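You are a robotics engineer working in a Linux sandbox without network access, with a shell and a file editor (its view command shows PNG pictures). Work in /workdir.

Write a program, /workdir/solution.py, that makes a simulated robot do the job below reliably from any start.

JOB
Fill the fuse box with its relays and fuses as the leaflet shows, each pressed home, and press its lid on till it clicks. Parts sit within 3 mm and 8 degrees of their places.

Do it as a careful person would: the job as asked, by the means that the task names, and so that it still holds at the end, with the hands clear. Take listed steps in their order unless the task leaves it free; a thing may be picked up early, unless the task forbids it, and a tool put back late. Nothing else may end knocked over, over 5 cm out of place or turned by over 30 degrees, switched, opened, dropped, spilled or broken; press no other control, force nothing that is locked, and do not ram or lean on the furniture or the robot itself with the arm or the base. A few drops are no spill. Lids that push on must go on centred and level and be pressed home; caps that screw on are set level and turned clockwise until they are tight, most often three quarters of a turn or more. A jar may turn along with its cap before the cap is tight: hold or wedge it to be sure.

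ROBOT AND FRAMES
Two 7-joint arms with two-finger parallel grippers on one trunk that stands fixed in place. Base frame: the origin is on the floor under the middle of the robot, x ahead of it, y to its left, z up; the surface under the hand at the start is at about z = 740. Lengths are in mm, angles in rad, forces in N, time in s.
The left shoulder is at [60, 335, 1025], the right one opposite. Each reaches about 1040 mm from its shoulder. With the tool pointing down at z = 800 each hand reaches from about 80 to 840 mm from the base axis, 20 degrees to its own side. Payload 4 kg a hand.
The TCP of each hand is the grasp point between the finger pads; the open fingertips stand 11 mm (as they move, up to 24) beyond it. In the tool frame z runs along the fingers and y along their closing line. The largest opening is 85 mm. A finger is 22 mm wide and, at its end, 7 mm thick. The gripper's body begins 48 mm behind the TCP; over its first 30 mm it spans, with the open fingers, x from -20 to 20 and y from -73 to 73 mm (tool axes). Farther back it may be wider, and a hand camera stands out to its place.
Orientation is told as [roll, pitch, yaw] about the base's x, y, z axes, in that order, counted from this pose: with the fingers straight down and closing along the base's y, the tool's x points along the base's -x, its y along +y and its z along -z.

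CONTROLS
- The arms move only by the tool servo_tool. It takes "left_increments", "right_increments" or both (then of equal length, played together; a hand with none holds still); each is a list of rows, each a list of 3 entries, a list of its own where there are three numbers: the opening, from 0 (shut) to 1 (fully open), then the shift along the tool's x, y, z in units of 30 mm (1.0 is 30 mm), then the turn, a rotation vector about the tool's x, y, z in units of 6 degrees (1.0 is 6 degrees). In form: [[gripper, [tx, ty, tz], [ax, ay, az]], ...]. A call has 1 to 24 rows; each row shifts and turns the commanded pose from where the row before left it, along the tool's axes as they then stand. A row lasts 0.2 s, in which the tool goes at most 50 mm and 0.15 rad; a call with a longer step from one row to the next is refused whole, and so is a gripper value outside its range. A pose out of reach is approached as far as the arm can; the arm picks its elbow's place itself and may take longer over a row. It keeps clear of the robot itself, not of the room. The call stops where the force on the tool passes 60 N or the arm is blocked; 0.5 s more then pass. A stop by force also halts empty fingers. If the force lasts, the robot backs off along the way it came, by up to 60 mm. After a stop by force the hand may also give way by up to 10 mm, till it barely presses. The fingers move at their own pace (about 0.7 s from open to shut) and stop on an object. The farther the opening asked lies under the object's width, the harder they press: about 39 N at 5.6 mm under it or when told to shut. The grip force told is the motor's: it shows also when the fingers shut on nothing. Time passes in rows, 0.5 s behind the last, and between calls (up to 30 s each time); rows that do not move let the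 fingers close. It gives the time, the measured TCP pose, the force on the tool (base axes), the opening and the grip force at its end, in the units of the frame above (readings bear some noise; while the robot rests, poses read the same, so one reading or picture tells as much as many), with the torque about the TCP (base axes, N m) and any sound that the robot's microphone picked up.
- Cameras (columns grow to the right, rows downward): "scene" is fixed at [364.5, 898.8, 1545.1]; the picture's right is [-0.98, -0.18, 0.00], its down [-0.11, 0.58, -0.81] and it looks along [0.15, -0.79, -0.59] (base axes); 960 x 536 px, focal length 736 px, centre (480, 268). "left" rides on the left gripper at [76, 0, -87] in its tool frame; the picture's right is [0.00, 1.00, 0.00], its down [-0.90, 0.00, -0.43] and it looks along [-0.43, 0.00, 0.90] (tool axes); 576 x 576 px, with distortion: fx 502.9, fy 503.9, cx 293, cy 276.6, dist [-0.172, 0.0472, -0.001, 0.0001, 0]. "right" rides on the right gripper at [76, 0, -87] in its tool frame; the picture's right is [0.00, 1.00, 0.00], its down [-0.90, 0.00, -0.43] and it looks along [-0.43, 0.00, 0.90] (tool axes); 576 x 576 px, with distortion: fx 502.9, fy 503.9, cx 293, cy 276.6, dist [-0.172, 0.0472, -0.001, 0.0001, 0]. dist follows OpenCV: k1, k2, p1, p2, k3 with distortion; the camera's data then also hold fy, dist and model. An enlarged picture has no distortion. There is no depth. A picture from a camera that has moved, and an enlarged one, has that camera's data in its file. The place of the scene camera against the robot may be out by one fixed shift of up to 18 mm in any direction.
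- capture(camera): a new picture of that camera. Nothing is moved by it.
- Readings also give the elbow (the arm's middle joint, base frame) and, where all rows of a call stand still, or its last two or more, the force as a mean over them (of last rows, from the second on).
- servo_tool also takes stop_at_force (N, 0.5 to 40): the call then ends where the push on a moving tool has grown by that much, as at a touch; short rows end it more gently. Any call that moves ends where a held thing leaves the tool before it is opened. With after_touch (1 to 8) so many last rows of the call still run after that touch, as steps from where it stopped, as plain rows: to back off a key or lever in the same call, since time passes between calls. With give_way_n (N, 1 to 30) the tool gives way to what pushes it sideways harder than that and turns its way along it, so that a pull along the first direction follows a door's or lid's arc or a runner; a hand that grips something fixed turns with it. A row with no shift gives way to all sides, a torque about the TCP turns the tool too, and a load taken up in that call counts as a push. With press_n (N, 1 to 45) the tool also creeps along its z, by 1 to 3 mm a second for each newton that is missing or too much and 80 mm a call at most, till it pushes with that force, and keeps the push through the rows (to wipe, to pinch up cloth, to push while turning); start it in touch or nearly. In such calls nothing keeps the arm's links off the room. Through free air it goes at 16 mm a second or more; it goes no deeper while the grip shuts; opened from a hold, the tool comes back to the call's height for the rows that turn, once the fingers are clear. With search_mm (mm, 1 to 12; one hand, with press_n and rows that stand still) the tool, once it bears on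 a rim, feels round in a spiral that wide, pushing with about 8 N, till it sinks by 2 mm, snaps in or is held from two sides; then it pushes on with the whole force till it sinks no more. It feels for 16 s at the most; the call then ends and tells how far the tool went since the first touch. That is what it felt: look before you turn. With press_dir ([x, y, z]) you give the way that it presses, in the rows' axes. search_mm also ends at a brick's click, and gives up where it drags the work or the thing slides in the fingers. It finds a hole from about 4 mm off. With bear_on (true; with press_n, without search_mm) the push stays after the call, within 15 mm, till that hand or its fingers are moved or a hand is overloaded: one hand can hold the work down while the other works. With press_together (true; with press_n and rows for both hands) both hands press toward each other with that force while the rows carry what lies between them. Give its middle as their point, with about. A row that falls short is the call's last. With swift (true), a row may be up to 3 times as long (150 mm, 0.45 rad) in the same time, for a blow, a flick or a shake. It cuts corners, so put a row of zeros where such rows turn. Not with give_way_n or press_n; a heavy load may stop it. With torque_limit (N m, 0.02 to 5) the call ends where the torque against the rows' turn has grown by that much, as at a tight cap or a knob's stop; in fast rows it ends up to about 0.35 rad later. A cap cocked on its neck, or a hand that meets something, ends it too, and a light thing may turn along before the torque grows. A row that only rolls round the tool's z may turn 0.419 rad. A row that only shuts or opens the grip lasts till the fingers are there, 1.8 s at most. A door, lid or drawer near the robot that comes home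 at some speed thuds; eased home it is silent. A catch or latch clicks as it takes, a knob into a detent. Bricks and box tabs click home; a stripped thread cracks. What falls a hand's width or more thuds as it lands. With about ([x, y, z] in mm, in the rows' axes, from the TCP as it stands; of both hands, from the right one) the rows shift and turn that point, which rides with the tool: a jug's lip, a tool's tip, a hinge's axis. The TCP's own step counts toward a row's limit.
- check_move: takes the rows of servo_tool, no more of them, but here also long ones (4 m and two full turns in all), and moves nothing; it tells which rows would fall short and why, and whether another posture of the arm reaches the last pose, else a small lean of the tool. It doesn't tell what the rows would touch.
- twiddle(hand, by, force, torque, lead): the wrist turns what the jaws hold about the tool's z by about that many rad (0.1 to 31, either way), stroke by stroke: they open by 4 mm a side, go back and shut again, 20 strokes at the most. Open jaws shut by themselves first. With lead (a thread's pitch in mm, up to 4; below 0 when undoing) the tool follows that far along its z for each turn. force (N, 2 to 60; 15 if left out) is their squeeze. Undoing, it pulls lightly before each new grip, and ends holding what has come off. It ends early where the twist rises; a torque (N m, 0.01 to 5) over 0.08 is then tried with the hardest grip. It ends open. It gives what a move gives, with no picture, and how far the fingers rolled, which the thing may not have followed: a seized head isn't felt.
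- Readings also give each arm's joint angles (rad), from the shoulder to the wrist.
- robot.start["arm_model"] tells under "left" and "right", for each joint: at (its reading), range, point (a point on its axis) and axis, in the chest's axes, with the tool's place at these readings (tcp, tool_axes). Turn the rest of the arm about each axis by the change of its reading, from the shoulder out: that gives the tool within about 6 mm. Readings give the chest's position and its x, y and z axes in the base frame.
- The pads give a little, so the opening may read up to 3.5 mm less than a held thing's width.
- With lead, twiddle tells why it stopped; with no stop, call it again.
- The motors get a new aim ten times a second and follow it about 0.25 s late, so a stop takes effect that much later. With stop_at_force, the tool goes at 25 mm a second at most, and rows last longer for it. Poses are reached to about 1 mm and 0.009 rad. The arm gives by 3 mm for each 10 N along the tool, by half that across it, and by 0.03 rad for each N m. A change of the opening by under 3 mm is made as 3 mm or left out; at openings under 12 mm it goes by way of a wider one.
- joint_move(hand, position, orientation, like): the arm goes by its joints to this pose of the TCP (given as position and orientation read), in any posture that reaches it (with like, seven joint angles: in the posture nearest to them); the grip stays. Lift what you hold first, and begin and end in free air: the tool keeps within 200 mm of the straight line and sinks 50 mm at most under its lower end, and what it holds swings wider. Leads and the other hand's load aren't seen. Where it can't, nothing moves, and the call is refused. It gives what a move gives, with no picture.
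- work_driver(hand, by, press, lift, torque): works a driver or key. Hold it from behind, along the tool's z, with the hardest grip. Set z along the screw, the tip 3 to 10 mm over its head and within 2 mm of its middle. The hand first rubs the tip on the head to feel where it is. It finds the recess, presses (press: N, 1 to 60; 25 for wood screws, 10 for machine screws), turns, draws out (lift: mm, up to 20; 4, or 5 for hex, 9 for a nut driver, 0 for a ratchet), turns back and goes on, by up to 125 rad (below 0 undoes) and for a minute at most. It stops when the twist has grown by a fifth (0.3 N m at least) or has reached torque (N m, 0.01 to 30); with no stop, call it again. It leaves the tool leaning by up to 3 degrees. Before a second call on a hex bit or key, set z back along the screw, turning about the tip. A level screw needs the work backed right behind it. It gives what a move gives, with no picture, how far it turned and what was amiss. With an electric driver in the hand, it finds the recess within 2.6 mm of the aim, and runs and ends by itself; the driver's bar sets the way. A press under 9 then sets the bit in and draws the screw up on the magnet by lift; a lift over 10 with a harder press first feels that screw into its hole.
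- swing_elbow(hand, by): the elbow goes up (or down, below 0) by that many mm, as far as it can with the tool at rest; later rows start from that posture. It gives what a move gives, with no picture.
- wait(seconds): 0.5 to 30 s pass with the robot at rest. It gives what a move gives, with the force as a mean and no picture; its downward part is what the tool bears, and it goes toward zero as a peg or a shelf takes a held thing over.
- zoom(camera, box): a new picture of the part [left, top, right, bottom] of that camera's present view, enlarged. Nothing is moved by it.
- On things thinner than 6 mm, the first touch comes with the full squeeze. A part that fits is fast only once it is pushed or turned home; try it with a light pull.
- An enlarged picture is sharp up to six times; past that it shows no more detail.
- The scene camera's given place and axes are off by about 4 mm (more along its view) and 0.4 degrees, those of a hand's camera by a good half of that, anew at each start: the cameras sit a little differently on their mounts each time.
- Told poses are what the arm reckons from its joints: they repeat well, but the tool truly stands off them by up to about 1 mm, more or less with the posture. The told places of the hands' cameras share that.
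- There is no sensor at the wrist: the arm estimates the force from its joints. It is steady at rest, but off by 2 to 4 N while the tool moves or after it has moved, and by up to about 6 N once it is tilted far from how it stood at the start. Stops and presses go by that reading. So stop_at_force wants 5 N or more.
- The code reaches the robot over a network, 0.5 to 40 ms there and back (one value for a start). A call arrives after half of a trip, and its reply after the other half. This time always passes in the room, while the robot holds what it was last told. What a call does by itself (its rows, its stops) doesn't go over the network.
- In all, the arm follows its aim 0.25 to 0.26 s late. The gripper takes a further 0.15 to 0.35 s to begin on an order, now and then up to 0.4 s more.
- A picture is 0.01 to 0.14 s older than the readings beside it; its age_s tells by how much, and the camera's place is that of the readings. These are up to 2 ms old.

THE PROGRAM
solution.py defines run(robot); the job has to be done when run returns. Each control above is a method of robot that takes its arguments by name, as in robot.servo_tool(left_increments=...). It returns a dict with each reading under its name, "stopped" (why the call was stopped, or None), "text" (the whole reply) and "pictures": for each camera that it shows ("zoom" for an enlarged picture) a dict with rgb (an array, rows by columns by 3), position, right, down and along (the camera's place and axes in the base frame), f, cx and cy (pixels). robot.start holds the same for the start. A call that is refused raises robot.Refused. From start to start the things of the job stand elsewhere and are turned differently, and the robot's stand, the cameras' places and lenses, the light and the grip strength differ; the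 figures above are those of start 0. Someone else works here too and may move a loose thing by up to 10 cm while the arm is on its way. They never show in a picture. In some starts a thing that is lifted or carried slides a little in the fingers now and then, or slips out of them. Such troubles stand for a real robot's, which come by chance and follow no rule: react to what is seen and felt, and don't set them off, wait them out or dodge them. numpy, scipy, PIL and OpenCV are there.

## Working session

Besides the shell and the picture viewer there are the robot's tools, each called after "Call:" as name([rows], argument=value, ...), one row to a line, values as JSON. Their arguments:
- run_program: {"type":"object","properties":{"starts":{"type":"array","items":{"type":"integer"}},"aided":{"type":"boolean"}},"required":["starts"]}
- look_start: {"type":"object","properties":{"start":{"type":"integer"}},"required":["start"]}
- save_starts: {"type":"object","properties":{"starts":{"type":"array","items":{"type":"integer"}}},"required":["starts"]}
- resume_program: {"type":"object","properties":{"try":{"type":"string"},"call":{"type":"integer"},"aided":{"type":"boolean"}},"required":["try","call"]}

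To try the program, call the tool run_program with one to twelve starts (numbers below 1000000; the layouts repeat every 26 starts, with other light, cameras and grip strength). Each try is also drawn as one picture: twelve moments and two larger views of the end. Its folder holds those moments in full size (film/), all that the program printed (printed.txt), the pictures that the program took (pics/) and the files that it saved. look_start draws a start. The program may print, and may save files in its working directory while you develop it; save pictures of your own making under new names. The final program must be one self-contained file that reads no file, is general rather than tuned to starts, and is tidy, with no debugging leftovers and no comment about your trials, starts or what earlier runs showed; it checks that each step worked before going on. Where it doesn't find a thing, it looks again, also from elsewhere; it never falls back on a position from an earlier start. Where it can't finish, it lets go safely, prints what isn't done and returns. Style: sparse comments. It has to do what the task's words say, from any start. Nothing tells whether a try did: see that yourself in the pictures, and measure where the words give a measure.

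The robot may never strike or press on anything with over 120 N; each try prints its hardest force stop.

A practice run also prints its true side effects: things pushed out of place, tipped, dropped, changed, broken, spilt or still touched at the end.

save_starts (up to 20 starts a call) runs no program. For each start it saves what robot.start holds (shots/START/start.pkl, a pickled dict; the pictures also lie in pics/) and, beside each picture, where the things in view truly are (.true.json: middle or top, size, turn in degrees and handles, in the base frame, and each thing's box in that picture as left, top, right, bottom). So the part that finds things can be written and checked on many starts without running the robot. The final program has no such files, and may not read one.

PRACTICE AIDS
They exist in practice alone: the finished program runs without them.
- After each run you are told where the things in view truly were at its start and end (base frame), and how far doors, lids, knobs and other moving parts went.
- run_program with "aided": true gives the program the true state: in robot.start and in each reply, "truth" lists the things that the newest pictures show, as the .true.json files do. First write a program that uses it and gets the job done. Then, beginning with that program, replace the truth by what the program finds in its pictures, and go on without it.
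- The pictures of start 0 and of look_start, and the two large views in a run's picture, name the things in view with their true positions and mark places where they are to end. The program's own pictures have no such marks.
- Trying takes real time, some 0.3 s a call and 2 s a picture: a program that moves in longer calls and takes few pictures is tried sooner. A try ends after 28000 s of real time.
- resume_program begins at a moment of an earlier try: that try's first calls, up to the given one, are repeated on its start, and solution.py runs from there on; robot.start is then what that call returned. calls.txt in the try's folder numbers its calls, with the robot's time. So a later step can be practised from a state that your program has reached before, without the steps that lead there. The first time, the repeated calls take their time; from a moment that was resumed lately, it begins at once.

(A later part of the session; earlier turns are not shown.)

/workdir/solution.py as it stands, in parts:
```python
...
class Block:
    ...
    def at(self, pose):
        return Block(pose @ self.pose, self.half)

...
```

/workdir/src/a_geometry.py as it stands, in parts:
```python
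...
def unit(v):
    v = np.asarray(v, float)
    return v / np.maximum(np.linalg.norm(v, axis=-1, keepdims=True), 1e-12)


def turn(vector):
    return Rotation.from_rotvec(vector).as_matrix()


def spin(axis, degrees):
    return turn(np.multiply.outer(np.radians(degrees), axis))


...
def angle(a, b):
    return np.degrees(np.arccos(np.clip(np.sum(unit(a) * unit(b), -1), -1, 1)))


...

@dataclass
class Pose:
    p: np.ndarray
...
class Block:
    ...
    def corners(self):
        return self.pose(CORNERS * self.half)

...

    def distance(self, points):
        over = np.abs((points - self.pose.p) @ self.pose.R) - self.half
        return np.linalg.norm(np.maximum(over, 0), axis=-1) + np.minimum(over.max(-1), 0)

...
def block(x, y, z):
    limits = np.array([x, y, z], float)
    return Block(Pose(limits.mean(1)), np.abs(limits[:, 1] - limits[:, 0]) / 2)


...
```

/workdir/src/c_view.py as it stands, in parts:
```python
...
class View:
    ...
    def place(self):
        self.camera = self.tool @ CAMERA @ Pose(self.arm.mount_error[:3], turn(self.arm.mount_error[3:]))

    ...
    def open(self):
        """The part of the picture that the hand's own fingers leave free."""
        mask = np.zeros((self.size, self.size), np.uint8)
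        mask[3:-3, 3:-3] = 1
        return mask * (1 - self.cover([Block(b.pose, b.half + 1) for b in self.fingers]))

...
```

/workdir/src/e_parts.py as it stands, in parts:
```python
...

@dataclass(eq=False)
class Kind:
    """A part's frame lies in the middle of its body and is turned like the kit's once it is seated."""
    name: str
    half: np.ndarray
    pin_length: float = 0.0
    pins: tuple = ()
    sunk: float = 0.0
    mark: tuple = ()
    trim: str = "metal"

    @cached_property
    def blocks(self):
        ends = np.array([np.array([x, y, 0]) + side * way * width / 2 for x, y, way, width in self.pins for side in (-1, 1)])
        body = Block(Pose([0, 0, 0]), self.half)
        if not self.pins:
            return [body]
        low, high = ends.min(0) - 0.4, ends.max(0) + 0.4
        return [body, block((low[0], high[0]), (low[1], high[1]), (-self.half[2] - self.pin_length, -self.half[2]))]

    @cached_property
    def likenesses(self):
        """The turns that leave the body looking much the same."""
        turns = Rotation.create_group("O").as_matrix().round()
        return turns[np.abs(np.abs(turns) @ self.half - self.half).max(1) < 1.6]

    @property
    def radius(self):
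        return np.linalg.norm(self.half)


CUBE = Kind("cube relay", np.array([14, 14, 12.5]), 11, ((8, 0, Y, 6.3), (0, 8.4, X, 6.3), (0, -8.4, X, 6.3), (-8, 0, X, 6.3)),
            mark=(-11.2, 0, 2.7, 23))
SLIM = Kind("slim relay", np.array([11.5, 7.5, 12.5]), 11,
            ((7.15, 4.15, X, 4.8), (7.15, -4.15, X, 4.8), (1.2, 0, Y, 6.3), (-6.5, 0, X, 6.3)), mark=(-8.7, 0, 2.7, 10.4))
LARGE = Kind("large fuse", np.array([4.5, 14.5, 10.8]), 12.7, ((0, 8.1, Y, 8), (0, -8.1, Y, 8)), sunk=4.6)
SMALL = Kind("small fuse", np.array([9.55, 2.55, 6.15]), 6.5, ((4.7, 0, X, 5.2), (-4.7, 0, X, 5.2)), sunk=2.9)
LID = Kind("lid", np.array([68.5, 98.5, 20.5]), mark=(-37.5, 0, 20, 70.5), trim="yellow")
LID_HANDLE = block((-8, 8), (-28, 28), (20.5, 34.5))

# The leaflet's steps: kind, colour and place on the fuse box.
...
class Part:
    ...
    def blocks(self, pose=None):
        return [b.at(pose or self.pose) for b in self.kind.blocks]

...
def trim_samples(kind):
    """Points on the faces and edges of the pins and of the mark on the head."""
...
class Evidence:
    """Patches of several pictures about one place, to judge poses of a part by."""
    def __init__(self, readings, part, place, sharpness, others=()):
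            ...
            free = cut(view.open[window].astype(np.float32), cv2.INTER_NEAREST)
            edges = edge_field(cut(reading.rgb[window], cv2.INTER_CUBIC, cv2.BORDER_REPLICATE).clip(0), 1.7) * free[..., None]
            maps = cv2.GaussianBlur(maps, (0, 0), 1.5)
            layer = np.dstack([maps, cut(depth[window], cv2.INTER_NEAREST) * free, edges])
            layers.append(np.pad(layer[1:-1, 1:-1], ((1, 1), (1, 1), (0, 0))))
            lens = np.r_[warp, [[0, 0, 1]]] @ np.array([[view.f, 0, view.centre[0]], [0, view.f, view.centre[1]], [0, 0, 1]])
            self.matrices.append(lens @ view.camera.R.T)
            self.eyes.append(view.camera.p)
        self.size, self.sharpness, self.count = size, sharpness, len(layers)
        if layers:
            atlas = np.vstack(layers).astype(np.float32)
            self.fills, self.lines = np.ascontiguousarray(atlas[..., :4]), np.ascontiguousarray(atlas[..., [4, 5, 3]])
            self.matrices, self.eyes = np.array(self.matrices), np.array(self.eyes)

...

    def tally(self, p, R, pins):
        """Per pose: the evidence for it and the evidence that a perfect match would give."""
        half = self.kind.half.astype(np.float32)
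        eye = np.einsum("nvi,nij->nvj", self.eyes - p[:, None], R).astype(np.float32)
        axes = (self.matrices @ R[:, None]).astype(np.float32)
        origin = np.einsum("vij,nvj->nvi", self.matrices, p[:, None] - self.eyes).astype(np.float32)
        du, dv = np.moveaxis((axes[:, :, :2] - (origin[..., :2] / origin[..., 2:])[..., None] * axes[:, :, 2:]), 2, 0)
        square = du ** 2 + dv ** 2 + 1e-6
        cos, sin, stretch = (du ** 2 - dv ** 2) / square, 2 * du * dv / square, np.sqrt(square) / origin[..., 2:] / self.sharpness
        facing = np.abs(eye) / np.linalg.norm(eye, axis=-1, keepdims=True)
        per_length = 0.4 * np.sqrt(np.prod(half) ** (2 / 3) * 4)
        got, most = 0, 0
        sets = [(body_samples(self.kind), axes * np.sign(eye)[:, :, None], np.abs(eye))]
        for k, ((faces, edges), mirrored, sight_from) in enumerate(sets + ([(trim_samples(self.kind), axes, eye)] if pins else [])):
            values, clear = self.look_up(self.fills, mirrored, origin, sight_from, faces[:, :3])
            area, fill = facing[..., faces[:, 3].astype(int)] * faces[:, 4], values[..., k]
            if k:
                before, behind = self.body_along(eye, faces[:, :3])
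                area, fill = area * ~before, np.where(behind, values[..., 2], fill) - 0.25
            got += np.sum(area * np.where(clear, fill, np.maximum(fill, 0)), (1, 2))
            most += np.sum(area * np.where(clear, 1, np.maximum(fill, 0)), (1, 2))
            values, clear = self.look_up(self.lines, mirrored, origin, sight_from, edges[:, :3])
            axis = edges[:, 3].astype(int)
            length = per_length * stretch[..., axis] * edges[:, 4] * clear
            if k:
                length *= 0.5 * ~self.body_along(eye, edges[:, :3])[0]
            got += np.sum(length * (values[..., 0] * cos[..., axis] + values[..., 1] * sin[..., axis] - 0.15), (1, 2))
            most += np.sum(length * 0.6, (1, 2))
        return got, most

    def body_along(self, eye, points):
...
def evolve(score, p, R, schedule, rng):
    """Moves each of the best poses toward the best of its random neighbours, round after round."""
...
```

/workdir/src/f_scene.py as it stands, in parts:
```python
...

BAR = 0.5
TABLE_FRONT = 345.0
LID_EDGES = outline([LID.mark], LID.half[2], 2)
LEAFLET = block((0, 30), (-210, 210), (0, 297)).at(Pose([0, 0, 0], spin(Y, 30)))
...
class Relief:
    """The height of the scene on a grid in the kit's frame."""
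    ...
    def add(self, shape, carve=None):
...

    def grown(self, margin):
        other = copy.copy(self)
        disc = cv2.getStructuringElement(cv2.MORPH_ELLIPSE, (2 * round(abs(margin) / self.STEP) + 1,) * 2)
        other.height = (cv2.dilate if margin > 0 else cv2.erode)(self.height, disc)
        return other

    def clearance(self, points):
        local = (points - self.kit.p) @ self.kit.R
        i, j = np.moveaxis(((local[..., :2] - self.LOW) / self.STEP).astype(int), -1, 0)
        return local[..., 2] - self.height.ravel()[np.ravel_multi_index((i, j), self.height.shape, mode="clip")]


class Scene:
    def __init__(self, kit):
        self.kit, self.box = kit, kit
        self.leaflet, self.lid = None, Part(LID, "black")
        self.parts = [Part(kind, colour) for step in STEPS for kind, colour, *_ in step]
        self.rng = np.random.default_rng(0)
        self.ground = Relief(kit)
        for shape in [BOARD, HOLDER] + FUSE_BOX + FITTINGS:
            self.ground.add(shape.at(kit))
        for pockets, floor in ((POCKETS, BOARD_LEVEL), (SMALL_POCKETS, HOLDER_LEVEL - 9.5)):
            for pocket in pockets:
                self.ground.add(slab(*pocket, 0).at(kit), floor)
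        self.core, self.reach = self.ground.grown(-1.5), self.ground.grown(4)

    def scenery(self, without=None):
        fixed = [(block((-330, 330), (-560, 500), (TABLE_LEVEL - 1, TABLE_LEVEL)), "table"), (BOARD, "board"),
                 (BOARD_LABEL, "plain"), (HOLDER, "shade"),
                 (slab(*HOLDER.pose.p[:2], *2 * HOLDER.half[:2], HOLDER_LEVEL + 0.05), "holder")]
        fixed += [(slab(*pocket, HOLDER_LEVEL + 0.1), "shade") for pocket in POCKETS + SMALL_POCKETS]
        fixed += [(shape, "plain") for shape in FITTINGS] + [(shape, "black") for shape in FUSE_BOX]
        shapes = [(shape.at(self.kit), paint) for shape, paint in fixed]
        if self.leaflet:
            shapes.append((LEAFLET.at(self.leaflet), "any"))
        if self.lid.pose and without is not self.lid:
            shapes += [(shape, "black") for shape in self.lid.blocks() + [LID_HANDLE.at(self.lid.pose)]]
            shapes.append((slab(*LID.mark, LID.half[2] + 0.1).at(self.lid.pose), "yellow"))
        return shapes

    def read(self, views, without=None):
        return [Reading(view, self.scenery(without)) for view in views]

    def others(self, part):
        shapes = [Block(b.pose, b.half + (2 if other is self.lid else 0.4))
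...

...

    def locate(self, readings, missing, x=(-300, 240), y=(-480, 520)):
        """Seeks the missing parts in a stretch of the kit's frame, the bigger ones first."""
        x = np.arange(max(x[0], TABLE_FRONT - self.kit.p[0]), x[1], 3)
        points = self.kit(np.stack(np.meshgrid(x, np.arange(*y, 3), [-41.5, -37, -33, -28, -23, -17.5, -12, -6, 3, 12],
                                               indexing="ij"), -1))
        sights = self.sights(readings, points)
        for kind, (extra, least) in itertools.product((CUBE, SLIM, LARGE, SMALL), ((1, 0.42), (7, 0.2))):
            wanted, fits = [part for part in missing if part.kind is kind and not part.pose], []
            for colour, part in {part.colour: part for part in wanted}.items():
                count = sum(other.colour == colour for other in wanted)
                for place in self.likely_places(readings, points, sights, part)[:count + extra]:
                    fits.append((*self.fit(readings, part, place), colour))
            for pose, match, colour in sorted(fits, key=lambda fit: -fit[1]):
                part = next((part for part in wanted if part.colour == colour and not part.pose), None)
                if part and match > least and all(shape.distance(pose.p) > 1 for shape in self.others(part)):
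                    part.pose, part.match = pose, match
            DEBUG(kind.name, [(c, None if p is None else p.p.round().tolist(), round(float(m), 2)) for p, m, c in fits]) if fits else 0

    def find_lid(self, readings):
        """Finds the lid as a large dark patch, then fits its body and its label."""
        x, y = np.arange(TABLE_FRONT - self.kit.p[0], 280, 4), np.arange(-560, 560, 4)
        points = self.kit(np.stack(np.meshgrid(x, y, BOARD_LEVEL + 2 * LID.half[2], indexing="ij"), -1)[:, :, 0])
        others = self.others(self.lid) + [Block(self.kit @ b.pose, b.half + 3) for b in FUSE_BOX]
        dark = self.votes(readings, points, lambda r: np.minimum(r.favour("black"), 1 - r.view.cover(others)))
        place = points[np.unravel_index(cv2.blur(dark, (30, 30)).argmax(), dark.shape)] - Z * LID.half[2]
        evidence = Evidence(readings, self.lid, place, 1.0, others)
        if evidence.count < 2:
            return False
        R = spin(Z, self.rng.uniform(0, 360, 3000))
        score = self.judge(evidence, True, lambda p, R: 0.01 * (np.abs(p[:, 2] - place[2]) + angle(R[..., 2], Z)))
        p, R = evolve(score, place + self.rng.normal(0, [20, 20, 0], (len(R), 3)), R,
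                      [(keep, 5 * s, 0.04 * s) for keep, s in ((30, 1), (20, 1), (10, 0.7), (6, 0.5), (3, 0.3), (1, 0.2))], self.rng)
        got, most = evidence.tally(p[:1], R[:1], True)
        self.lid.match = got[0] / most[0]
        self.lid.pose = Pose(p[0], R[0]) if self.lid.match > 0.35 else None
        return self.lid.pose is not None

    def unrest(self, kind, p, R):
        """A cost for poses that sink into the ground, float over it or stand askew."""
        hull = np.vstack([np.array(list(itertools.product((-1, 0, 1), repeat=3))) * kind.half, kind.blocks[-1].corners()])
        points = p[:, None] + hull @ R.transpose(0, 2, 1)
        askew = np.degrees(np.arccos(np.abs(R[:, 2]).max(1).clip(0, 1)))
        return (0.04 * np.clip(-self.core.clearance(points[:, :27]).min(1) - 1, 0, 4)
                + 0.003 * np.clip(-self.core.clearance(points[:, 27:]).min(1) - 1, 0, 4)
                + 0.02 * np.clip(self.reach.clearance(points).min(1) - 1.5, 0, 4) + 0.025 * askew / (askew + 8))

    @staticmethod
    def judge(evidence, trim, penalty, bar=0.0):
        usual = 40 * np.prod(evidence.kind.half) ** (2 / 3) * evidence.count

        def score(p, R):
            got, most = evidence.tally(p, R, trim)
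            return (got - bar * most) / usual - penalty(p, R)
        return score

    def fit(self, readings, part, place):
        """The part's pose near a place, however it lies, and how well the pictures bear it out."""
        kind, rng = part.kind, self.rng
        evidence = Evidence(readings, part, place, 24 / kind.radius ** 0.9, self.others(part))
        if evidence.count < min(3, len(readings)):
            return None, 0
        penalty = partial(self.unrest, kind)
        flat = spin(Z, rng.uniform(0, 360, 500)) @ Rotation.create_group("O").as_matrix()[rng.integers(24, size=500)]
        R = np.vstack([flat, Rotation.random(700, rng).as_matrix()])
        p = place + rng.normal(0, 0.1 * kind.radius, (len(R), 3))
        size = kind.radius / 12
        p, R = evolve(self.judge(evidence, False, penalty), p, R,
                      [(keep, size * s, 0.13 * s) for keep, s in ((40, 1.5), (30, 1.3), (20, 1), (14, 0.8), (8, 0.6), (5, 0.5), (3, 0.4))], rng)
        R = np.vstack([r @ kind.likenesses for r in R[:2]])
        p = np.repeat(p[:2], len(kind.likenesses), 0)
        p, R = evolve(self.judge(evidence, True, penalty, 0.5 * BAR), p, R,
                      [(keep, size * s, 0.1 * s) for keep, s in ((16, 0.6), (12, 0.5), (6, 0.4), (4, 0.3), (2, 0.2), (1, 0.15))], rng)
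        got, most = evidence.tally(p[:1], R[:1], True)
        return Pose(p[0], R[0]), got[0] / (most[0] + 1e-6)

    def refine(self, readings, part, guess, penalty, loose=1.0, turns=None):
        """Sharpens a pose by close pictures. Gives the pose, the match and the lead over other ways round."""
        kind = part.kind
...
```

```bash
cd /workdir; for f in dev/dbg.py dev/s1.py dev/cal.py dev/p1.py dev/all.sh dev/lib.py; do echo "#### $f"; cat $f; done; ls /tmp/*.pkl | head -60
```

```text
#### dev/dbg.py


import pickle, time, sys
np.set_printoptions(precision=2, suppress=True, linewidth=220)
OUT = None
def DEBUG(*a):
    print(*a, file=OUT or sys.stdout, flush=True)
LOG = []
def keep(view, tag):
    LOG.append(dict(tag=tag, arm=view.arm.name, rgb=view.rgb, f=view.f, centre=view.centre, tool=(view.tool.p, view.tool.R), width=view.arm.width))
    return view
#### dev/s1.py


SURVEY = {"right": [(0, 0, 0, 18.5, 190), (-90, -100, 0, 20, 350), (70, -80, 0, 28, 350), (0, 0, -90, 18.5, 190), (60, -120, 180, 3, 350),
                    (60, 90, 180, 3, 340), (40, 70, 90, 25, 330), (-90, 100, 90, 28, 340), (0, 0, 90, 30, 200)],
          "left": [(-110, 240, 0, 22, 350), (70, 250, 0, 30, 350), (0, 30, -30, 42, 270), (70, 290, 180, 5, 330), (-70, 210, 180, 18, 330), 
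                   (60, 230, -80, 25, 330), (-100, 220, -80, 25, 330), (0, 30, -90, 30, 290), (0, 30, -60, 30, 240)]}
class Spy:
    def __init__(s, r): s.r = r
    def __getattr__(s, k): return getattr(s.r, k)
    def zoom(s, **k):
        a = s.r.zoom(**k); s.truth = a.get('truth'); return a
def run(robot):
    global OUT; OUT = open('debug.txt', 'w')
    robot = Spy(robot); rig = Rig(robot)
    v = keep(rig.right.look(), 'first')
    _, box = match_box(v, Pose([620, -150, BOX_TOP]), 200, range(-12, 13, 3))
    views = [v, keep(rig.left.look(), 'first')]
    parked = {rig.left: Pose([400, 330, 980], DOWN), rig.right: Pose([400, -380, 980], DOWN)}
    rig.left.move(parked[rig.left])
    seen = {}
    for arm in (rig.right, rig.left):
        for k, (dx, dy, az, inc, d) in enumerate(SURVEY[arm.name]):
            options = [(view_pose(box([dx, dy, -14]), az, inc, d, roll), abs(roll) / 400) for roll in ((0, 45, -45, 90, -90, 180) if k < 8 or arm is rig.right else (90, -90, -135))]
            pose = min(options, key=lambda o: arm.strain(o[0].p, o[0].R) + o[1])[0]
            ok = arm.move(pose, settle=2)
            DEBUG(arm.name, k, ok, rig.state['time'], pose.p, np.array(arm.posture(pose.p, pose.R)), arm.read('joint angles'))
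            v = keep(arm.look(), 'survey'); views.append(v)
            for t in list(robot.truth):
                c = np.array(t['centre'])
                if 'fuse box' in t['name'] or not v.shows(c + CORNERS * 12).all(): continue
                ray = unit(v.camera.p - c); old = seen.setdefault((t['name'], tuple((c / 8).round())), [])
                if angle(ray, Z) < 42 and sum(o[0] is arm for o in old) < 2 + (len(old) < 3) and all(angle(ray, o[1]) > 18 for o in old if o[0] is arm):
                    old.append((arm, ray)); keep(arm.look(c, 36), ('part', t))
        arm.move(arm.aim + [0, 0, max(0, 950 - arm.aim.p[2])], parked[arm])
    pickle.dump(LOG, open('log.pkl', 'wb'))
    box = calibrate(views, box)
#### dev/cal.py
exec(open('/workdir/dev/lib.py').read())
import os
RUNS={int(d.split('start')[1]):os.path.basename(d) for d in glob.glob('/workdir/runs/01[78]_start*')}
def loadcal(s):
    vs,arms=load(RUNS[s])
    f=f'/tmp/cal{s}.pkl'
    if not os.path.exists(f):
        _,box=match_box(vs[0],Pose([620,-150,BOX_TOP]),200,range(-12,13,3))
        box=calibrate([v for v in vs if v.tag in('first','survey')],box)
        pickle.dump((box.p,box.R,{n:a.mount_error for n,a in arms.items()}),open(f,'wb'))
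    p,R,m=pickle.load(open(f,'rb'))
    for n in m: arms[n].mount_error=m[n]
    for v in vs: v.place()
    return vs,arms,Pose(p,R)
def ortho(vs,pose,xr,yr,k):
    x=np.arange(xr[1],xr[0],-1/k); y=np.arange(yr[1],yr[0],-1/k)
    ims=[]
    for v in vs:
        im,seen=flatten(v,pose,x,y); im[~seen]=np.nan; ims.append(im)
    import warnings
    with warnings.catch_warnings():
        warnings.simplefilter('ignore'); im=np.nan_to_num(np.nanmedian(ims,0)).astype(np.uint8).copy()
    for xx in range(-1000,1000,10):
        if xr[0]<xx<=xr[1]:
            i=int((xr[1]-xx)*k); cv2.line(im,(0,i),(12 if xx%50 else 24,i),(255,255,0)); 
            if xx%20==0: cv2.putText(im,str(xx),(26,i+4),0,.4,(255,255,0))
        if yr[0]<xx<=yr[1]:
            j=int((yr[1]-xx)*k); cv2.line(im,(j,0),(j,12 if xx%50 else 24),(255,255,0)); 
            if xx%20==0: cv2.putText(im,str(xx),(j-12,38),0,.4,(255,255,0))
    return im
EDGES=[(i,j) for i in range(8) for j in range(i) if bin(i^j).count('1')==1]
def draw(im,v,b,col=(255,0,255),k=1,off=(0,0)):
    px=(v.project(b.corners())+.5)*k-.5-off
    for i,j in EDGES: cv2.line(im,tuple((px[i]*16).astype(int)),tuple((px[j]*16).astype(int)),col,1,cv2.LINE_AA,4)
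def crop(v,c,r,size,blocks=(),gamma=1,cols=None):
    px=v.project(np.asarray(c,float)); k=size/(2*r*v.scale(np.asarray(c,float))); off=(px+.5)*k-size/2
    im=cv2.warpAffine(v.rgb,np.array([[k,0,k*.5-.5-off[0]],[0,k,k*.5-.5-off[1]]]),(size,size),flags=cv2.INTER_CUBIC)
    im=((im/255)**gamma*255).astype(np.uint8)
    for n,b in enumerate(blocks): draw(im,v,b,cols[n] if cols else (255,0,255),k,off)
    return im
def loadscene(s):
    vs,arms,kit=loadcal(s); d=pickle.load(open(f'/tmp/scene{s}.pkl','rb')); up=lambda P:P and Pose(*P)
    sc=Scene(kit); sc.leaflet=up(d['leaflet']); sc.lid.pose=up(d['lid'])
    for p,(P,m) in zip(sc.parts,d['parts']): p.pose=up(P); p.match=m
    for n,a in arms.items(): a.cast=d['cast'][n]
    return vs,arms,sc
def cropmap(v,m,c,r,size):
    import copy; w=copy.copy(v); w.rgb=np.dstack([(np.clip(-m,0,1)*255),np.clip(m,0,1)*255,m*0]).astype(np.uint8); return crop(w,c,r,size)
#### dev/p1.py
exec(open('/workdir/dev/cal.py').read())
import time
cv2.setNumThreads(1)
def truth_of(s,vs):
    T={}
    for t in things(s)+[v.tag[1] for v in vs if v.tag[0]=='part']:
        if not any(t['name']==u['name'] and np.linalg.norm(np.subtract(t['centre'],u['centre']))<6 for u in T.values()): T[(t['name'],tuple(t['centre']))]=t
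    return list(T.values())
def tname(p): return (f"{p.kind.name.split()[0]} {p.colour} fuse" if 'fuse' in p.kind.name else f"{p.colour.split()[-1]} {p.kind.name}")
def report(s,sc,vs):
    T=truth_of(s,vs); errs=[]
    for p in sc.parts:
        if not p.pose: print('   MISSING',p,[(t['centre'],t['tilt']) for t in T if t['name']==tname(p)]); continue
        c=p.pose([0,0,-p.kind.pin_length/2]); ts=[t for t in T if t['name']==tname(p)]
        if not ts: print('   no truth',p,c); continue
        t=min(ts,key=lambda t:np.linalg.norm(c-t['centre'])); e=c-t['centre']; da=angle(p.pose.R[:,2],Z)-t['tilt']
        errs.append([*e,da])
        if np.linalg.norm(e)>2.2 or abs(da)>8 or p.match<.3: print('   BAD',p,c,t['centre'],e,'tilt',t['tilt'],round(da),round(p.match,2))
    print(s,'err median',np.median(np.abs(errs),0),'minmatch',round(min(p.match for p in sc.parts),2),flush=True)
if __name__=='__main__':
  for s in map(int,sys.argv[1:]):
    OUT=open(f'/tmp/dbg{s}.txt','w')
    vs,arms,kit=loadcal(s); S=[v for v in vs if v.tag in('first','survey')]
    t=time.time(); sc=Scene(kit); sc.balance(sc.read(S[::3])); Rd=sc.read(S)
    lk=sc.find_leaflet(Rd); sc.find_lid(Rd); Rd=sc.read(S); sc.locate(Rd,sc.parts)
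    print(s,'t',round(time.time()-t),'leaf',round(lk),(kit.inverse()@sc.leaflet).p.round(),'lid',sc.lid.pose and ((kit.inverse()@sc.lid.pose).p.round(),angle(sc.lid.pose.R[:,2],Z).round(),np.degrees(turn_of(sc.lid.pose.R)[2]).round(),round(float(sc.lid.match),2)))
    report(s,sc,vs); t=time.time(); leads=[]
    for p in sc.parts:
        if not p.pose: continue
        c=p.pose([0,0,-p.kind.pin_length/2])
        Zs=[v for v in vs if v.tag[0]=='part' and np.linalg.norm(c-v.tag[1]['centre'])<12]
        if len(Zs)>=2: p.pose,p.match,l=sc.refine(sc.read(Zs[-3:]),p,p.pose,partial(sc.unrest,p.kind)); leads.append(round(float(l),2))
    print('  zoom'); report(s,sc,vs)
    pk=lambda P:P and (P.p,P.R)
    pickle.dump(dict(kit=pk(kit),leaflet=pk(sc.leaflet),lid=pk(sc.lid.pose),parts=[(pk(p.pose),p.match) for p in sc.parts],cast={n:a.cast for n,a in arms.items()}),open(f'/tmp/scene{s}.pkl','wb'))
#### dev/all.sh
export OMP_NUM_THREADS=1 OPENBLAS_NUM_THREADS=1; (python $1 0 1 2 3 4 5 6 7 8 9 10 11 > /tmp/o1 2>&1 & python $1 12 13 14 15 16 17 18 19 20 21 23 24 > /tmp/o2 2>&1; wait); cat /tmp/o1 /tmp/o2 | sed 's/array//g;s/np.float64//g'
#### dev/lib.py
import glob,sys,pickle,json
import numpy as np
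np.set_printoptions(precision=2,suppress=True,linewidth=200)
for f in sorted(glob.glob('/workdir/src/*.py')): exec(compile(open(f).read(),f,'exec'))
sys.path.insert(0,'/workdir/dev')
from truth import things
class Rb: start=pickle.load(open('/workdir/shots/0/start.pkl','rb'))
exec(open('/workdir/dev/dbg.py').read())
def undist(p):
    K=np.array([[p['f'],0,p['cx']-.5],[0,p['fy'],p['cy']-.5],[0,0,1]]); K2=K.copy(); K2[1,1]=p['f']
    q=dict(p); q['rgb']=cv2.undistort(p['rgb'],K,np.array(p['dist']),None,K2); return q
class FakeArm(Arm):
    def __init__(s,name): s.name=name; s.side=1 if name=='left' else -1; s.shoulder=np.array([60.,335*s.side,1025]); s.mount_error=np.zeros(6); s.cast=np.ones(3,np.float32)
    pose=None; width=85
def mkview(l,arms):
    a=arms[l['arm']]; a.pose=Pose(*l['tool']); a.width=l['width']
    v=View(dict(rgb=l['rgb'],f=l['f'],cx=l['centre'][0]+.5,cy=l['centre'][1]+.5),a); v.tag=l['tag']
    return v
def load(d):
    arms={n:FakeArm(n) for n in('left','right')}
    return [mkview(l,arms) for l in pickle.load(open(f'/workdir/runs/{d}/log.pkl','rb'))],arms
def sheet(ims,out,cols,size=None):
    ims=[cv2.resize(i,(size,size),interpolation=cv2.INTER_AREA) if size else i for i in ims]
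    while len(ims)%cols: ims.append(ims[0]*0)
    cv2.imwrite('/workdir/view/'+out,np.vstack([np.hstack(ims[i:i+cols]) for i in range(0,len(ims),cols)])[...,::-1])
/tmp/D.pkl
/tmp/cal0.pkl
/tmp/cal1.pkl
/tmp/cal10.pkl
/tmp/cal11.pkl
/tmp/cal12.pkl
/tmp/cal13.pkl
/tmp/cal14.pkl
/tmp/cal15.pkl
/tmp/cal16.pkl
/tmp/cal17.pkl
/tmp/cal18.pkl
/tmp/cal19.pkl
/tmp/cal2.pkl
/tmp/cal20.pkl
/tmp/cal21.pkl
/tmp/cal23.pkl
/tmp/cal24.pkl
/tmp/cal3.pkl
/tmp/cal4.pkl
/tmp/cal5.pkl
/tmp/cal6.pkl
/tmp/cal7.pkl
/tmp/cal8.pkl
/tmp/cal9.pkl
/tmp/scene0.pkl
/tmp/scene1.pkl
/tmp/scene10.pkl
/tmp/scene11.pkl
/tmp/scene12.pkl
/tmp/scene13.pkl
/tmp/scene14.pkl
/tmp/scene15.pkl
/tmp/scene16.pkl
/tmp/scene17.pkl
/tmp/scene18.pkl
/tmp/scene19.pkl
/tmp/scene2.pkl
/tmp/scene20.pkl
/tmp/scene21.pkl
/tmp/scene23.pkl
/tmp/scene24.pkl
/tmp/scene3.pkl
/tmp/scene4.pkl
/tmp/scene5.pkl
/tmp/scene6.pkl
/tmp/scene7.pkl
/tmp/scene8.pkl
/tmp/scene9.pkl
```

```bash
cd /workdir; python - <<'E'
import re
p='src/e_parts.py'; s=open(p).read()
s=s.replace('''    def tally(self, p, R, pins):
        """Per pose: the evidence for it and the evidence that a perfect match would give."""''','''    def match(self, pose):
        got, most = self.tally(pose.p[None], pose.R[None], True)
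        return float(got[0] / max(most[0], 0.1 * self.usual))

    def score(self, p, R, trim, penalty, bar=0.0):
        return self.tally(p, R, trim, bar)[0] / self.usual - penalty(p, R)

    def tally(self, p, R, trim, bar=0.0):
        """Per pose: the evidence for it and the evidence that a perfect match would give."""''')
s=s.replace("([(trim_samples(self.kind), axes, eye)] if pins else [])","([(trim_samples(self.kind), axes, eye)] if trim else [])")
s=s.replace('''            most += np.sum(length * 0.6, (1, 2))
''','''            most += np.sum(length * 0.6, (1, 2))
            got -= 0 if k else bar * most
''')
s=s.replace('''        self.size, self.sharpness, self.count = size, sharpness, len(layers)
''','''        self.size, self.sharpness, self.count = size, sharpness, len(layers)
        self.usual = 40 * np.prod(kind.half) ** (2 / 3) * self.count
''')
open(p,'w').write(s)
p='src/f_scene.py'; s=open(p).read()
s=s.replace('''BAR = 0.5
TABLE_FRONT = 345.0
''','''TABLE_X, TABLE_Y = (-370, 330), (-560, 540)
''')
s=s.replace("block((-330, 330), (-560, 500), (TABLE_LEVEL - 1, TABLE_LEVEL))","block(TABLE_X, TABLE_Y, (TABLE_LEVEL - 1, TABLE_LEVEL))")
s=s.replace('''        x = np.arange(max(x[0], TABLE_FRONT - self.kit.p[0]), x[1], 3)
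        points = self.kit(np.stack(np.meshgrid(x, np.arange(*y, 3), [-41.5, -37, -33, -28, -23, -17.5, -12, -6, 3, 12],
                                               indexing="ij"), -1))''','''        levels = [-41.5, -37, -33, -28, -23, -17.5, -12, -6, 3, 12]
        points = self.kit(np.stack(np.meshgrid(np.arange(*x, 3), np.arange(*y, 3), levels, indexing="ij"), -1))''')
s=s.replace("x=(-300, 240), y=(-480, 520)","x=(-290, 240), y=(-440, 480)")
s=s.replace("np.arange(TABLE_FRONT - self.kit.p[0], 280, 4), np.arange(-560, 560, 4)","np.arange(-290, 280, 4), np.arange(-560, 520, 4)")
s=s.replace('''        score = self.judge(evidence, True, lambda p, R: 0.01 * (np.abs(p[:, 2] - place[2]) + angle(R[..., 2], Z)))
''','''        score = partial(evidence.score, trim=True, penalty=lambda p, R: 0.01 * (np.abs(p[:, 2] - place[2]) + angle(R[..., 2], Z)))
''')
s=s.replace('''        got, most = evidence.tally(p[:1], R[:1], True)
        self.lid.match = got[0] / most[0]
''','''        self.lid.match = evidence.match(Pose(p[0], R[0]))
''')
a=s.index("    def unrest(self")
s=s[:a]+'''    def unrest(self, kind, p, R):
        """A cost for poses that sink into the ground, float over it or stand askew."""
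        hull = np.vstack([np.array(list(itertools.product((-1, 0, 1), repeat=3))) * kind.half, kind.blocks[-1].corners()])
        points = p[:, None] + hull @ R.transpose(0, 2, 1)
        gaps, floor = self.core.clearance(points), self.floor.clearance(points[:, 27:]).min(1)
        askew = np.degrees(np.arccos(np.abs(R[:, 2]).max(1).clip(0, 1)))
        return (0.04 * np.clip(-gaps[:, :27].min(1) - 1, 0, 4) + 0.003 * np.clip(-gaps[:, 27:].min(1) - 1, 0, 4)
                + 0.03 * np.clip(-floor - 1, 0, 4) + 0.02 * np.clip(self.reach.clearance(points).min(1) - 1.5, 0, 4)
                + 0.004 * np.clip(gaps.min(1) - 1, 0, 4) + 0.025 * askew / (askew + 8))

    def fit(self, readings, part, place):
        """The part's pose near a place, however it lies, and how well the pictures bear it out."""
        kind, rng = part.kind, self.rng
        evidence = Evidence(readings, part, place, 24 / kind.radius ** 0.9, self.others(part))
        if evidence.count < min(3, len(readings)):
            return None, 0
        penalty = partial(self.unrest, kind)
        flat = spin(Z, rng.uniform(0, 360, 500)) @ Rotation.create_group("O").as_matrix()[rng.integers(24, size=500)]
        R = np.vstack([flat, Rotation.random(700, rng).as_matrix()])
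        p = place + rng.normal(0, 0.1 * kind.radius, (len(R), 3))
        size = kind.radius / 12
        p, R = evolve(partial(evidence.score, trim=False, penalty=penalty), p, R,
                      [(keep, size * s, 0.13 * s) for keep, s in ((40, 1.5), (30, 1.3), (20, 1), (14, 0.8), (8, 0.6), (5, 0.5), (3, 0.4))], rng)
        R = np.vstack([r @ kind.likenesses for r in R[:2]])
        p = np.repeat(p[:2], len(kind.likenesses), 0)
        p, R = evolve(partial(evidence.score, trim=True, penalty=penalty), p, R,
                      [(keep, size * s, 0.1 * s) for keep, s in ((16, 0.6), (12, 0.5), (6, 0.4), (4, 0.3), (2, 0.2), (1, 0.15))], rng)
        pose = Pose(p[0], R[0])
        return pose, evidence.match(pose) - 2 * penalty(p[:1], R[:1])[0]

    def refine(self, readings, part, guess, penalty, loose=1.0, turns=None, drops=(0,)):
        """Sharpens a pose by close pictures. Gives the pose, the match and the lead over other ways round."""
        kind = part.kind
        turns = kind.likenesses if turns is None else turns
        p, R = np.repeat(guess.p - np.outer(drops, Z), len(turns), 0), np.tile(guess.R @ turns, (len(drops), 1, 1))
        size = np.sqrt(kind.radius / 12)
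        for sharpness, schedule in ((24, [(32, 1.2 * loose), (24, 0.8 * loose), (16, 0.6), (12, 0.5)]),
                                    (52, [(12, 0.4), (8, 0.3), (8, 0.2), (8, 0.12), (8, 0.08)])):
            evidence = Evidence(readings, part, p[0], sharpness / kind.radius ** 0.8, self.others(part))
            if not evidence.count:
                return guess, 0, 0
            score = partial(evidence.score, trim=True, penalty=penalty, bar=0.4)
            p, R = evolve(score, p, R, [(keep, size * s, 0.1 * s / size) for keep, s in schedule], self.rng)
        marks, alike = score(p, R), angle(R[..., 2], R[0, :, 2]) < 30
        if kind.mark:
            alike &= angle(R[..., 0], R[0, :, 0]) < 30
        pose = Pose(p[0], R[0])
        return pose, evidence.match(pose), marks[0] - np.max(marks[~alike], initial=marks[0] - 1)
'''
s=s.replace('''        self.ground = Relief(kit)
        for shape in [BOARD, HOLDER] + FUSE_BOX + FITTINGS:
            self.ground.add(shape.at(kit))
''','''        self.ground = Relief(kit)
        self.ground.add(BOARD.at(kit))
        self.floor = self.ground.grown(-1.5)
        for shape in [HOLDER] + FUSE_BOX + FITTINGS:
            self.ground.add(shape.at(kit))
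''')
open(p,'w').write(s)
p='dev/p1.py'; s=open(p).read()
s=s.replace("partial(sc.unrest,p.kind));","partial(sc.unrest,p.kind),drops=(0,2,4));")
open(p,'w').write(s)
E
time bash dev/all.sh dev/p1.py
```

```text
0 t 24 leaf 1056 [199.  -1. -44.] lid (([  19., -247.,  -15.]), (0.0), (175.0), 0.79)
   BAD orange large fuse [603.98  58.36 768.45] [604.0, 58.0, 765.0] [-0.02  0.36  3.45] tilt 3 0 0.66
0 err median [0.41 0.32 0.15 0.21] minmatch 0.5
  zoom
0 err median [0.38 0.34 0.25 0.65] minmatch 0.63
1 t 27 leaf 1187 [227.   4. -44.] lid (([  76., -258.,  -15.]), (1.0), (125.0), 0.95)
   BAD green large fuse [654.3  195.86 768.4 ] [654.0, 196.0, 765.0] [ 0.3  -0.14  3.4 ] tilt 3 0 0.61
1 err median [0.31 0.27 0.52 0.15] minmatch 0.44
  zoom
1 err median [0.26 0.32 0.64 0.52] minmatch 0.66
2 t 36 leaf 1203 [211. 113. -44.] lid (([  27., -252.,  -15.]), (1.0), (106.0), 0.72)
2 err median [0.38 0.63 0.73 0.24] minmatch 0.33
  zoom
   BAD black cube relay [745.82  -7.67 755.86] [746.0, -9.0, 754.0] [-0.18  1.33  1.86] tilt 90 0 0.68
   BAD green large fuse [502.76  74.91 754.13] [502.0, 75.0, 752.0] [ 0.76 -0.09  2.13] tilt 90 1 0.59
   BAD red small fuse [472.17  28.92 743.63] [471.0, 29.0, 743.0] [ 1.17 -0.08  0.63] tilt 90 9 0.56
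2 err median [0.28 0.55 0.62 0.78] minmatch 0.37
3 t 28 leaf 1039 [213. -78. -44.] lid (([  91., -264.,  -16.]), (1.0), (180.0), 0.78)
   BAD green large fuse [603.84  96.11 768.44] [604.0, 96.0, 765.0] [-0.16  0.11  3.44] tilt 3 -1 0.57
3 err median [0.22 0.2  0.38 0.14] minmatch 0.39
  zoom
3 err median [0.26 0.27 0.72 0.53] minmatch 0.65
4 t 39 leaf 1159 [206.  85. -44.] lid (([  44., -263.,  -15.]), (0.0), (17.0), 0.9)
   BAD purple small fuse [486.25  18.97 748.86] [486.0, 19.0, 749.0] [ 0.25 -0.03 -0.14] tilt 180 0 0.28
4 err median [0.22 0.31 0.55 0.28] minmatch 0.28
  zoom
4 err median [0.31 0.28 0.59 0.77] minmatch 0.47
5 t 28 leaf 1220 [224. -40. -44.] lid (([  -8., -260.,  -16.]), (0.0), (-118.0), 0.86)
5 err median [0.63 0.46 0.44 0.34] minmatch 0.32
  zoom
5 err median [0.44 0.52 0.6  0.35] minmatch 0.57
6 t 26 leaf 1248 [195.  16. -44.] lid (([  -0., -238.,  -15.]), (0.0), (0.0), 0.85)
6 err median [0.5  0.68 0.44 0.26] minmatch 0.38
  zoom
   BAD red small fuse [560.65 130.19 750.65] [560.0, 130.0, 751.0] [ 0.65  0.19 -0.35] tilt 90 -10 0.78
6 err median [0.42 0.53 0.35 0.47] minmatch 0.57
7 t 22 leaf 1190 [201. -60. -44.] lid (([  40., -241.,  -15.]), (0.0), (-154.0), 0.94)
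7 err median [0.62 0.39 0.39 0.41] minmatch 0.46
  zoom
7 err median [0.32 0.29 0.76 0.5 ] minmatch 0.59
8 t 44 leaf 1225 [220.  60. -44.] lid (([  72., -265.,  -15.]), (0.0), (-64.0), 0.87)
   BAD red large fuse [595.28 285.18 745.73] [595.0, 283.0, 747.0] [ 0.28  2.18 -1.27] tilt 98 -4 0.59
8 err median [0.43 0.85 0.84 0.32] minmatch 0.35
  zoom
   BAD grey cube relay [775.63 244.13 758.75] [775.0, 242.0, 760.0] [ 0.63  2.13 -1.25] tilt 112 -1 0.58
   BAD red large fuse [595.82 284.9  745.52] [595.0, 283.0, 747.0] [ 0.82  1.9  -1.48] tilt 98 -4 0.72
   BAD white small fuse [538.17 -45.9  745.86] [539.0, -44.0, 747.0] [-0.83 -1.9  -1.14] tilt 81 2 0.44
8 err median [0.55 0.94 0.75 0.87] minmatch 0.33
9 t 22 leaf 1292 [212.  20. -44.] lid (([  86., -255.,  -16.]), (0.0), (-171.0), 0.81)
9 err median [0.34 0.12 0.26 0.18] minmatch 0.5
  zoom
9 err median [0.25 0.22 0.49 0.62] minmatch 0.64
10 t 28 leaf 1196 [231.  22. -44.] lid (([  74., -264.,  -15.]), (0.0), (-81.0), 0.85)
10 err median [0.5  0.27 0.68 0.22] minmatch 0.33
  zoom
10 err median [0.47 0.25 0.96 0.33] minmatch 0.58
11 t 24 leaf 1192 [193.  -6. -44.] lid (([   1., -239.,  -16.]), (0.0), (-0.0), 0.83)
11 err median [0.59 0.2  0.37 0.22] minmatch 0.38
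  zoom
11 err median [0.55 0.4  0.44 0.65] minmatch 0.6
12 t 23 leaf 1195 [206.  40. -44.] lid (([   8., -296.,  -15.]), (0.0), (106.0), 0.76)
   BAD red large fuse [603.59 184.24 768.55] [604.0, 184.0, 765.0] [-0.41  0.24  3.55] tilt 3 0 0.61
12 err median [0.26 0.18 0.26 0.24] minmatch 0.45
  zoom
12 err median [0.33 0.21 0.37 0.61] minmatch 0.62
13 t 29 leaf 1232 [211.  18. -44.] lid (([  71., -266.,  -16.]), (0.0), (-73.0), 0.85)
13 err median [0.41 0.32 0.4  0.21] minmatch 0.42
  zoom
13 err median [0.42 0.34 0.69 0.41] minmatch 0.61
14 t 25 leaf 1133 [219. -46. -44.] lid (([   0., -237.,  -15.]), (0.0), (0.0), 0.89)
14 err median [0.29 0.15 0.28 0.24] minmatch 0.46
  zoom
14 err median [0.33 0.3  0.4  0.48] minmatch 0.58
15 t 29 leaf 989 [231. -20. -44.] lid (([  86., -238.,  -15.]), (1.0), (-166.0), 0.8)
15 err median [0.27 0.18 0.6  0.18] minmatch 0.48
  zoom
15 err median [0.34 0.4  0.62 0.67] minmatch 0.55
16 t 26 leaf 1167 [219.  -6. -44.] lid (([  89., -260.,  -15.]), (0.0), (169.0), 1.0)
16 err median [0.33 0.2  0.35 0.21] minmatch 0.47
  zoom
16 err median [0.28 0.36 0.39 0.48] minmatch 0.67
17 t 34 leaf 1210 [217. -12. -44.] lid (([  69., -234.,  -16.]), (0.0), (60.0), 0.87)
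17 err median [0.28 0.8  0.57 0.33] minmatch 0.41
  zoom
17 err median [0.28 0.64 0.8  0.28] minmatch 0.54
18 t 24 leaf 1048 [225.   8. -44.] lid (([ 102., -238.,  -16.]), (1.0), (164.0), 0.96)
18 err median [0.33 0.64 0.29 0.2 ] minmatch 0.43
  zoom
18 err median [0.34 0.76 0.64 0.4 ] minmatch 0.61
19 t 28 leaf 1313 [209.  -8. -44.] lid (([  31., -242.,  -15.]), (0.0), (93.0), 0.83)
   BAD blue small fuse [602.47 107.38 757.32] [604.0, 107.0, 757.0] [-1.53  0.38  0.32] tilt 10 -10 0.8
   BAD blue small fuse [490.77 159.91 747.7 ] [491.0, 160.0, 748.0] [-0.23 -0.09 -0.3 ] tilt 83 0 0.3
19 err median [0.18 0.15 0.29 0.3 ] minmatch 0.3
  zoom
   BAD blue small fuse [602.47 107.41 756.68] [604.0, 107.0, 757.0] [-1.53  0.41 -0.32] tilt 10 -9 0.87
19 err median [0.24 0.31 0.48 0.26] minmatch 0.6
20 t 21 leaf 1086 [226. -52. -44.] lid (([  66., -235.,  -16.]), (0.0), (-48.0), 0.93)
20 err median [0.37 0.22 0.46 0.27] minmatch 0.43
  zoom
20 err median [0.32 0.39 0.42 0.5 ] minmatch 0.63
21 t 24 leaf 1195 [219. -52. -44.] lid (([  40., -224.,  -16.]), (0.0), (-112.0), 0.85)
21 err median [0.28 0.44 0.34 0.36] minmatch 0.43
  zoom
21 err median [0.48 0.28 0.33 0.64] minmatch 0.5
23 t 25 leaf 1314 [203.  -2. -44.] lid (([  28., -275.,  -15.]), (0.0), (-115.0), 0.91)
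   BAD blue small fuse [506.6   22.3  751.46] [507.0, 22.0, 751.0] [-0.4   0.3   0.46] tilt 90 0 0.28
23 err median [0.55 0.22 0.28 0.33] minmatch 0.28
  zoom
23 err median [0.54 0.26 0.2  0.63] minmatch 0.56
24 t 26 leaf 1252 [203. -27. -44.] lid (([   0., -238.,  -15.]), (1.0), (-0.0), 0.94)
24 err median [0.31 0.13 0.36 0.28] minmatch 0.46
  zoom
24 err median [0.24 0.29 0.78 0.45] minmatch 0.64
real	7m38.775s
user	14m28.993s
sys	0m3.426s
```

```bash
cd /workdir; python - <<'E'
p='src/a_geometry.py'; s=open(p).read()
a=s.index("@dataclass\nclass Pose"); b=s.index("DOWN = ")
s=s[:a]+'''@dataclass(eq=False)
class Pose:
    """One pose, or many along the first axis."""
    p: np.ndarray
    R: np.ndarray = field(default_factory=lambda: np.eye(3))

    def __post_init__(self):
        many = np.broadcast_shapes(np.shape(self.p)[:-1], np.shape(self.R)[:-2])
        self.p, self.R = np.zeros((*many, 3)) + self.p, np.zeros((*many, 3, 3)) + self.R

    def __call__(self, points):
        return np.asarray(points, float) @ self.R.T + self.p

    def __matmul__(self, other):
        return Pose(np.einsum("...ij,...j", self.R, other.p) + self.p, self.R @ other.R)

    def __add__(self, shift):
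        return Pose(self.p + shift, self.R)

    def __getitem__(self, which):
        return Pose(self.p[which], self.R[which])

    def inverse(self):
        return Pose(-np.einsum("...ji,...j", self.R, self.p), np.swapaxes(self.R, -1, -2))

    def back(self, distance):
        return self + self.R[..., 2] * -distance

    def nudged(self, step):
        return Pose(self.p + step[:3], turn(step[3:]) @ self.R)

    def turned(self, R, centre):
        return Pose(centre, R) @ (self + -centre)


def stack(poses):
    return Pose([pose.p for pose in poses], [pose.R for pose in poses])


def degrees_between(R, other):
    return np.degrees(np.arccos(np.clip((np.sum(R * other, (-1, -2)) - 1) / 2, -1, 1)))


'''+s[b:]
s+='''

def gap(first, second, poses):
    """At least how far apart two sets of upright blocks are, with the second set at each of these poses."""
    own = np.swapaxes(poses.R, 1, 2)
    axes = np.concatenate([0 * own + np.eye(3), own, np.cross(np.eye(3)[:, None], own[:, None]).reshape(-1, 9, 3)], 1)
    axes = unit(axes + 1e-7)
    (middle, radius), (other, reach) = (
        [(along @ np.array([b.pose.p for b in blocks]).T + shift).astype(np.float32),
         (np.abs(along) @ np.array([b.half for b in blocks]).T).astype(np.float32)]
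        for blocks, along, shift in ((first, axes, 0), (second, axes @ poses.R, axes @ poses.p[..., None])))
    return (np.abs(middle[..., None] - other[:, :, None]) - radius[..., None] - reach[:, :, None]).max(1).min((1, 2))
'''
s=s.replace('''    def distance(self, points):''','''    def grown(self, margin):
        return Block(self.pose, self.half + margin)

    def distance(self, points):''')
open(p,'w').write(s)
E
grep -n "Block(b.pose\|Block(self\.[a-z]* @" src/*.py; ls runs | head -40; ls runs/011*/pics | head -50
```

```text
src/c_view.py:33:        return mask * (1 - self.cover([Block(b.pose, b.half + 1) for b in self.fingers]))
src/f_scene.py:81:        shapes = [Block(b.pose, b.half + (2 if other is self.lid else 0.4))
src/f_scene.py:83:        return shapes + [Block(self.leaflet @ LEAFLET.pose, LEAFLET.half + 5)] if self.leaflet else shapes
src/f_scene.py:159:        others = self.others(self.lid) + [Block(self.kit @ b.pose, b.half + 3) for b in FUSE_BOX]
002_start1
004_start0
005_start0
006_start0
007_start0
008_start0
009_start0
010_start0
011_start0
012_start0
013_start0
014_start0
015_start0
016_start0
016_start14
016_start21
016_start8
017_start0
017_start1
017_start10
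017_start11
017_start2
017_start3
017_start4
017_start5
017_start6
017_start7
017_start8
017_start9
018_start12
018_start13
018_start14
018_start15
018_start16
018_start17
018_start18
018_start19
018_start20
018_start21
018_start23
041_right.json
041_right.png
042_zoom.json
042_zoom.png
043_zoom.json
043_zoom.png
045_zoom.json
045_zoom.png
046_zoom.json
046_zoom.png
048_zoom.json
048_zoom.png
049_zoom.json
049_zoom.png
051_zoom.json
051_zoom.png
055_zoom.json
055_zoom.png
056_zoom.json
056_zoom.png
062_right.json
062_right.png
063_zoom.json
063_zoom.png
```

```bash
cd /workdir; python - <<'E'
import cv2,glob,numpy as np
fs=sorted(glob.glob('runs/011_start0/pics/*.png'))[:8]+sorted(glob.glob('runs/013_start0/pics/*.png'))[:4]+sorted(glob.glob('runs/015_start0/pics/*.png'))[:4]
print(fs)
ims=[cv2.resize(cv2.imread(f),(384,384),interpolation=cv2.INTER_AREA) for f in fs]
while len(ims)%4: ims.append(ims[0]*0)
cv2.imwrite('view/a.png',np.vstack([np.hstack(ims[i:i+4]) for i in range(0,len(ims),4)]))
E
```

```text
['runs/011_start0/pics/041_right.png', 'runs/011_start0/pics/042_zoom.png', 'runs/011_start0/pics/043_zoom.png', 'runs/011_start0/pics/045_zoom.png', 'runs/011_start0/pics/046_zoom.png', 'runs/011_start0/pics/048_zoom.png', 'runs/011_start0/pics/049_zoom.png', 'runs/011_start0/pics/051_zoom.png', 'runs/013_start0/pics/000_left.png', 'runs/013_start0/pics/000_right.png', 'runs/013_start0/pics/000_scene.png', 'runs/013_start0/pics/004_right.png', 'runs/015_start0/pics/000_left.png', 'runs/015_start0/pics/000_right.png', 'runs/015_start0/pics/000_scene.png', 'runs/015_start0/pics/003_right.png']
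```

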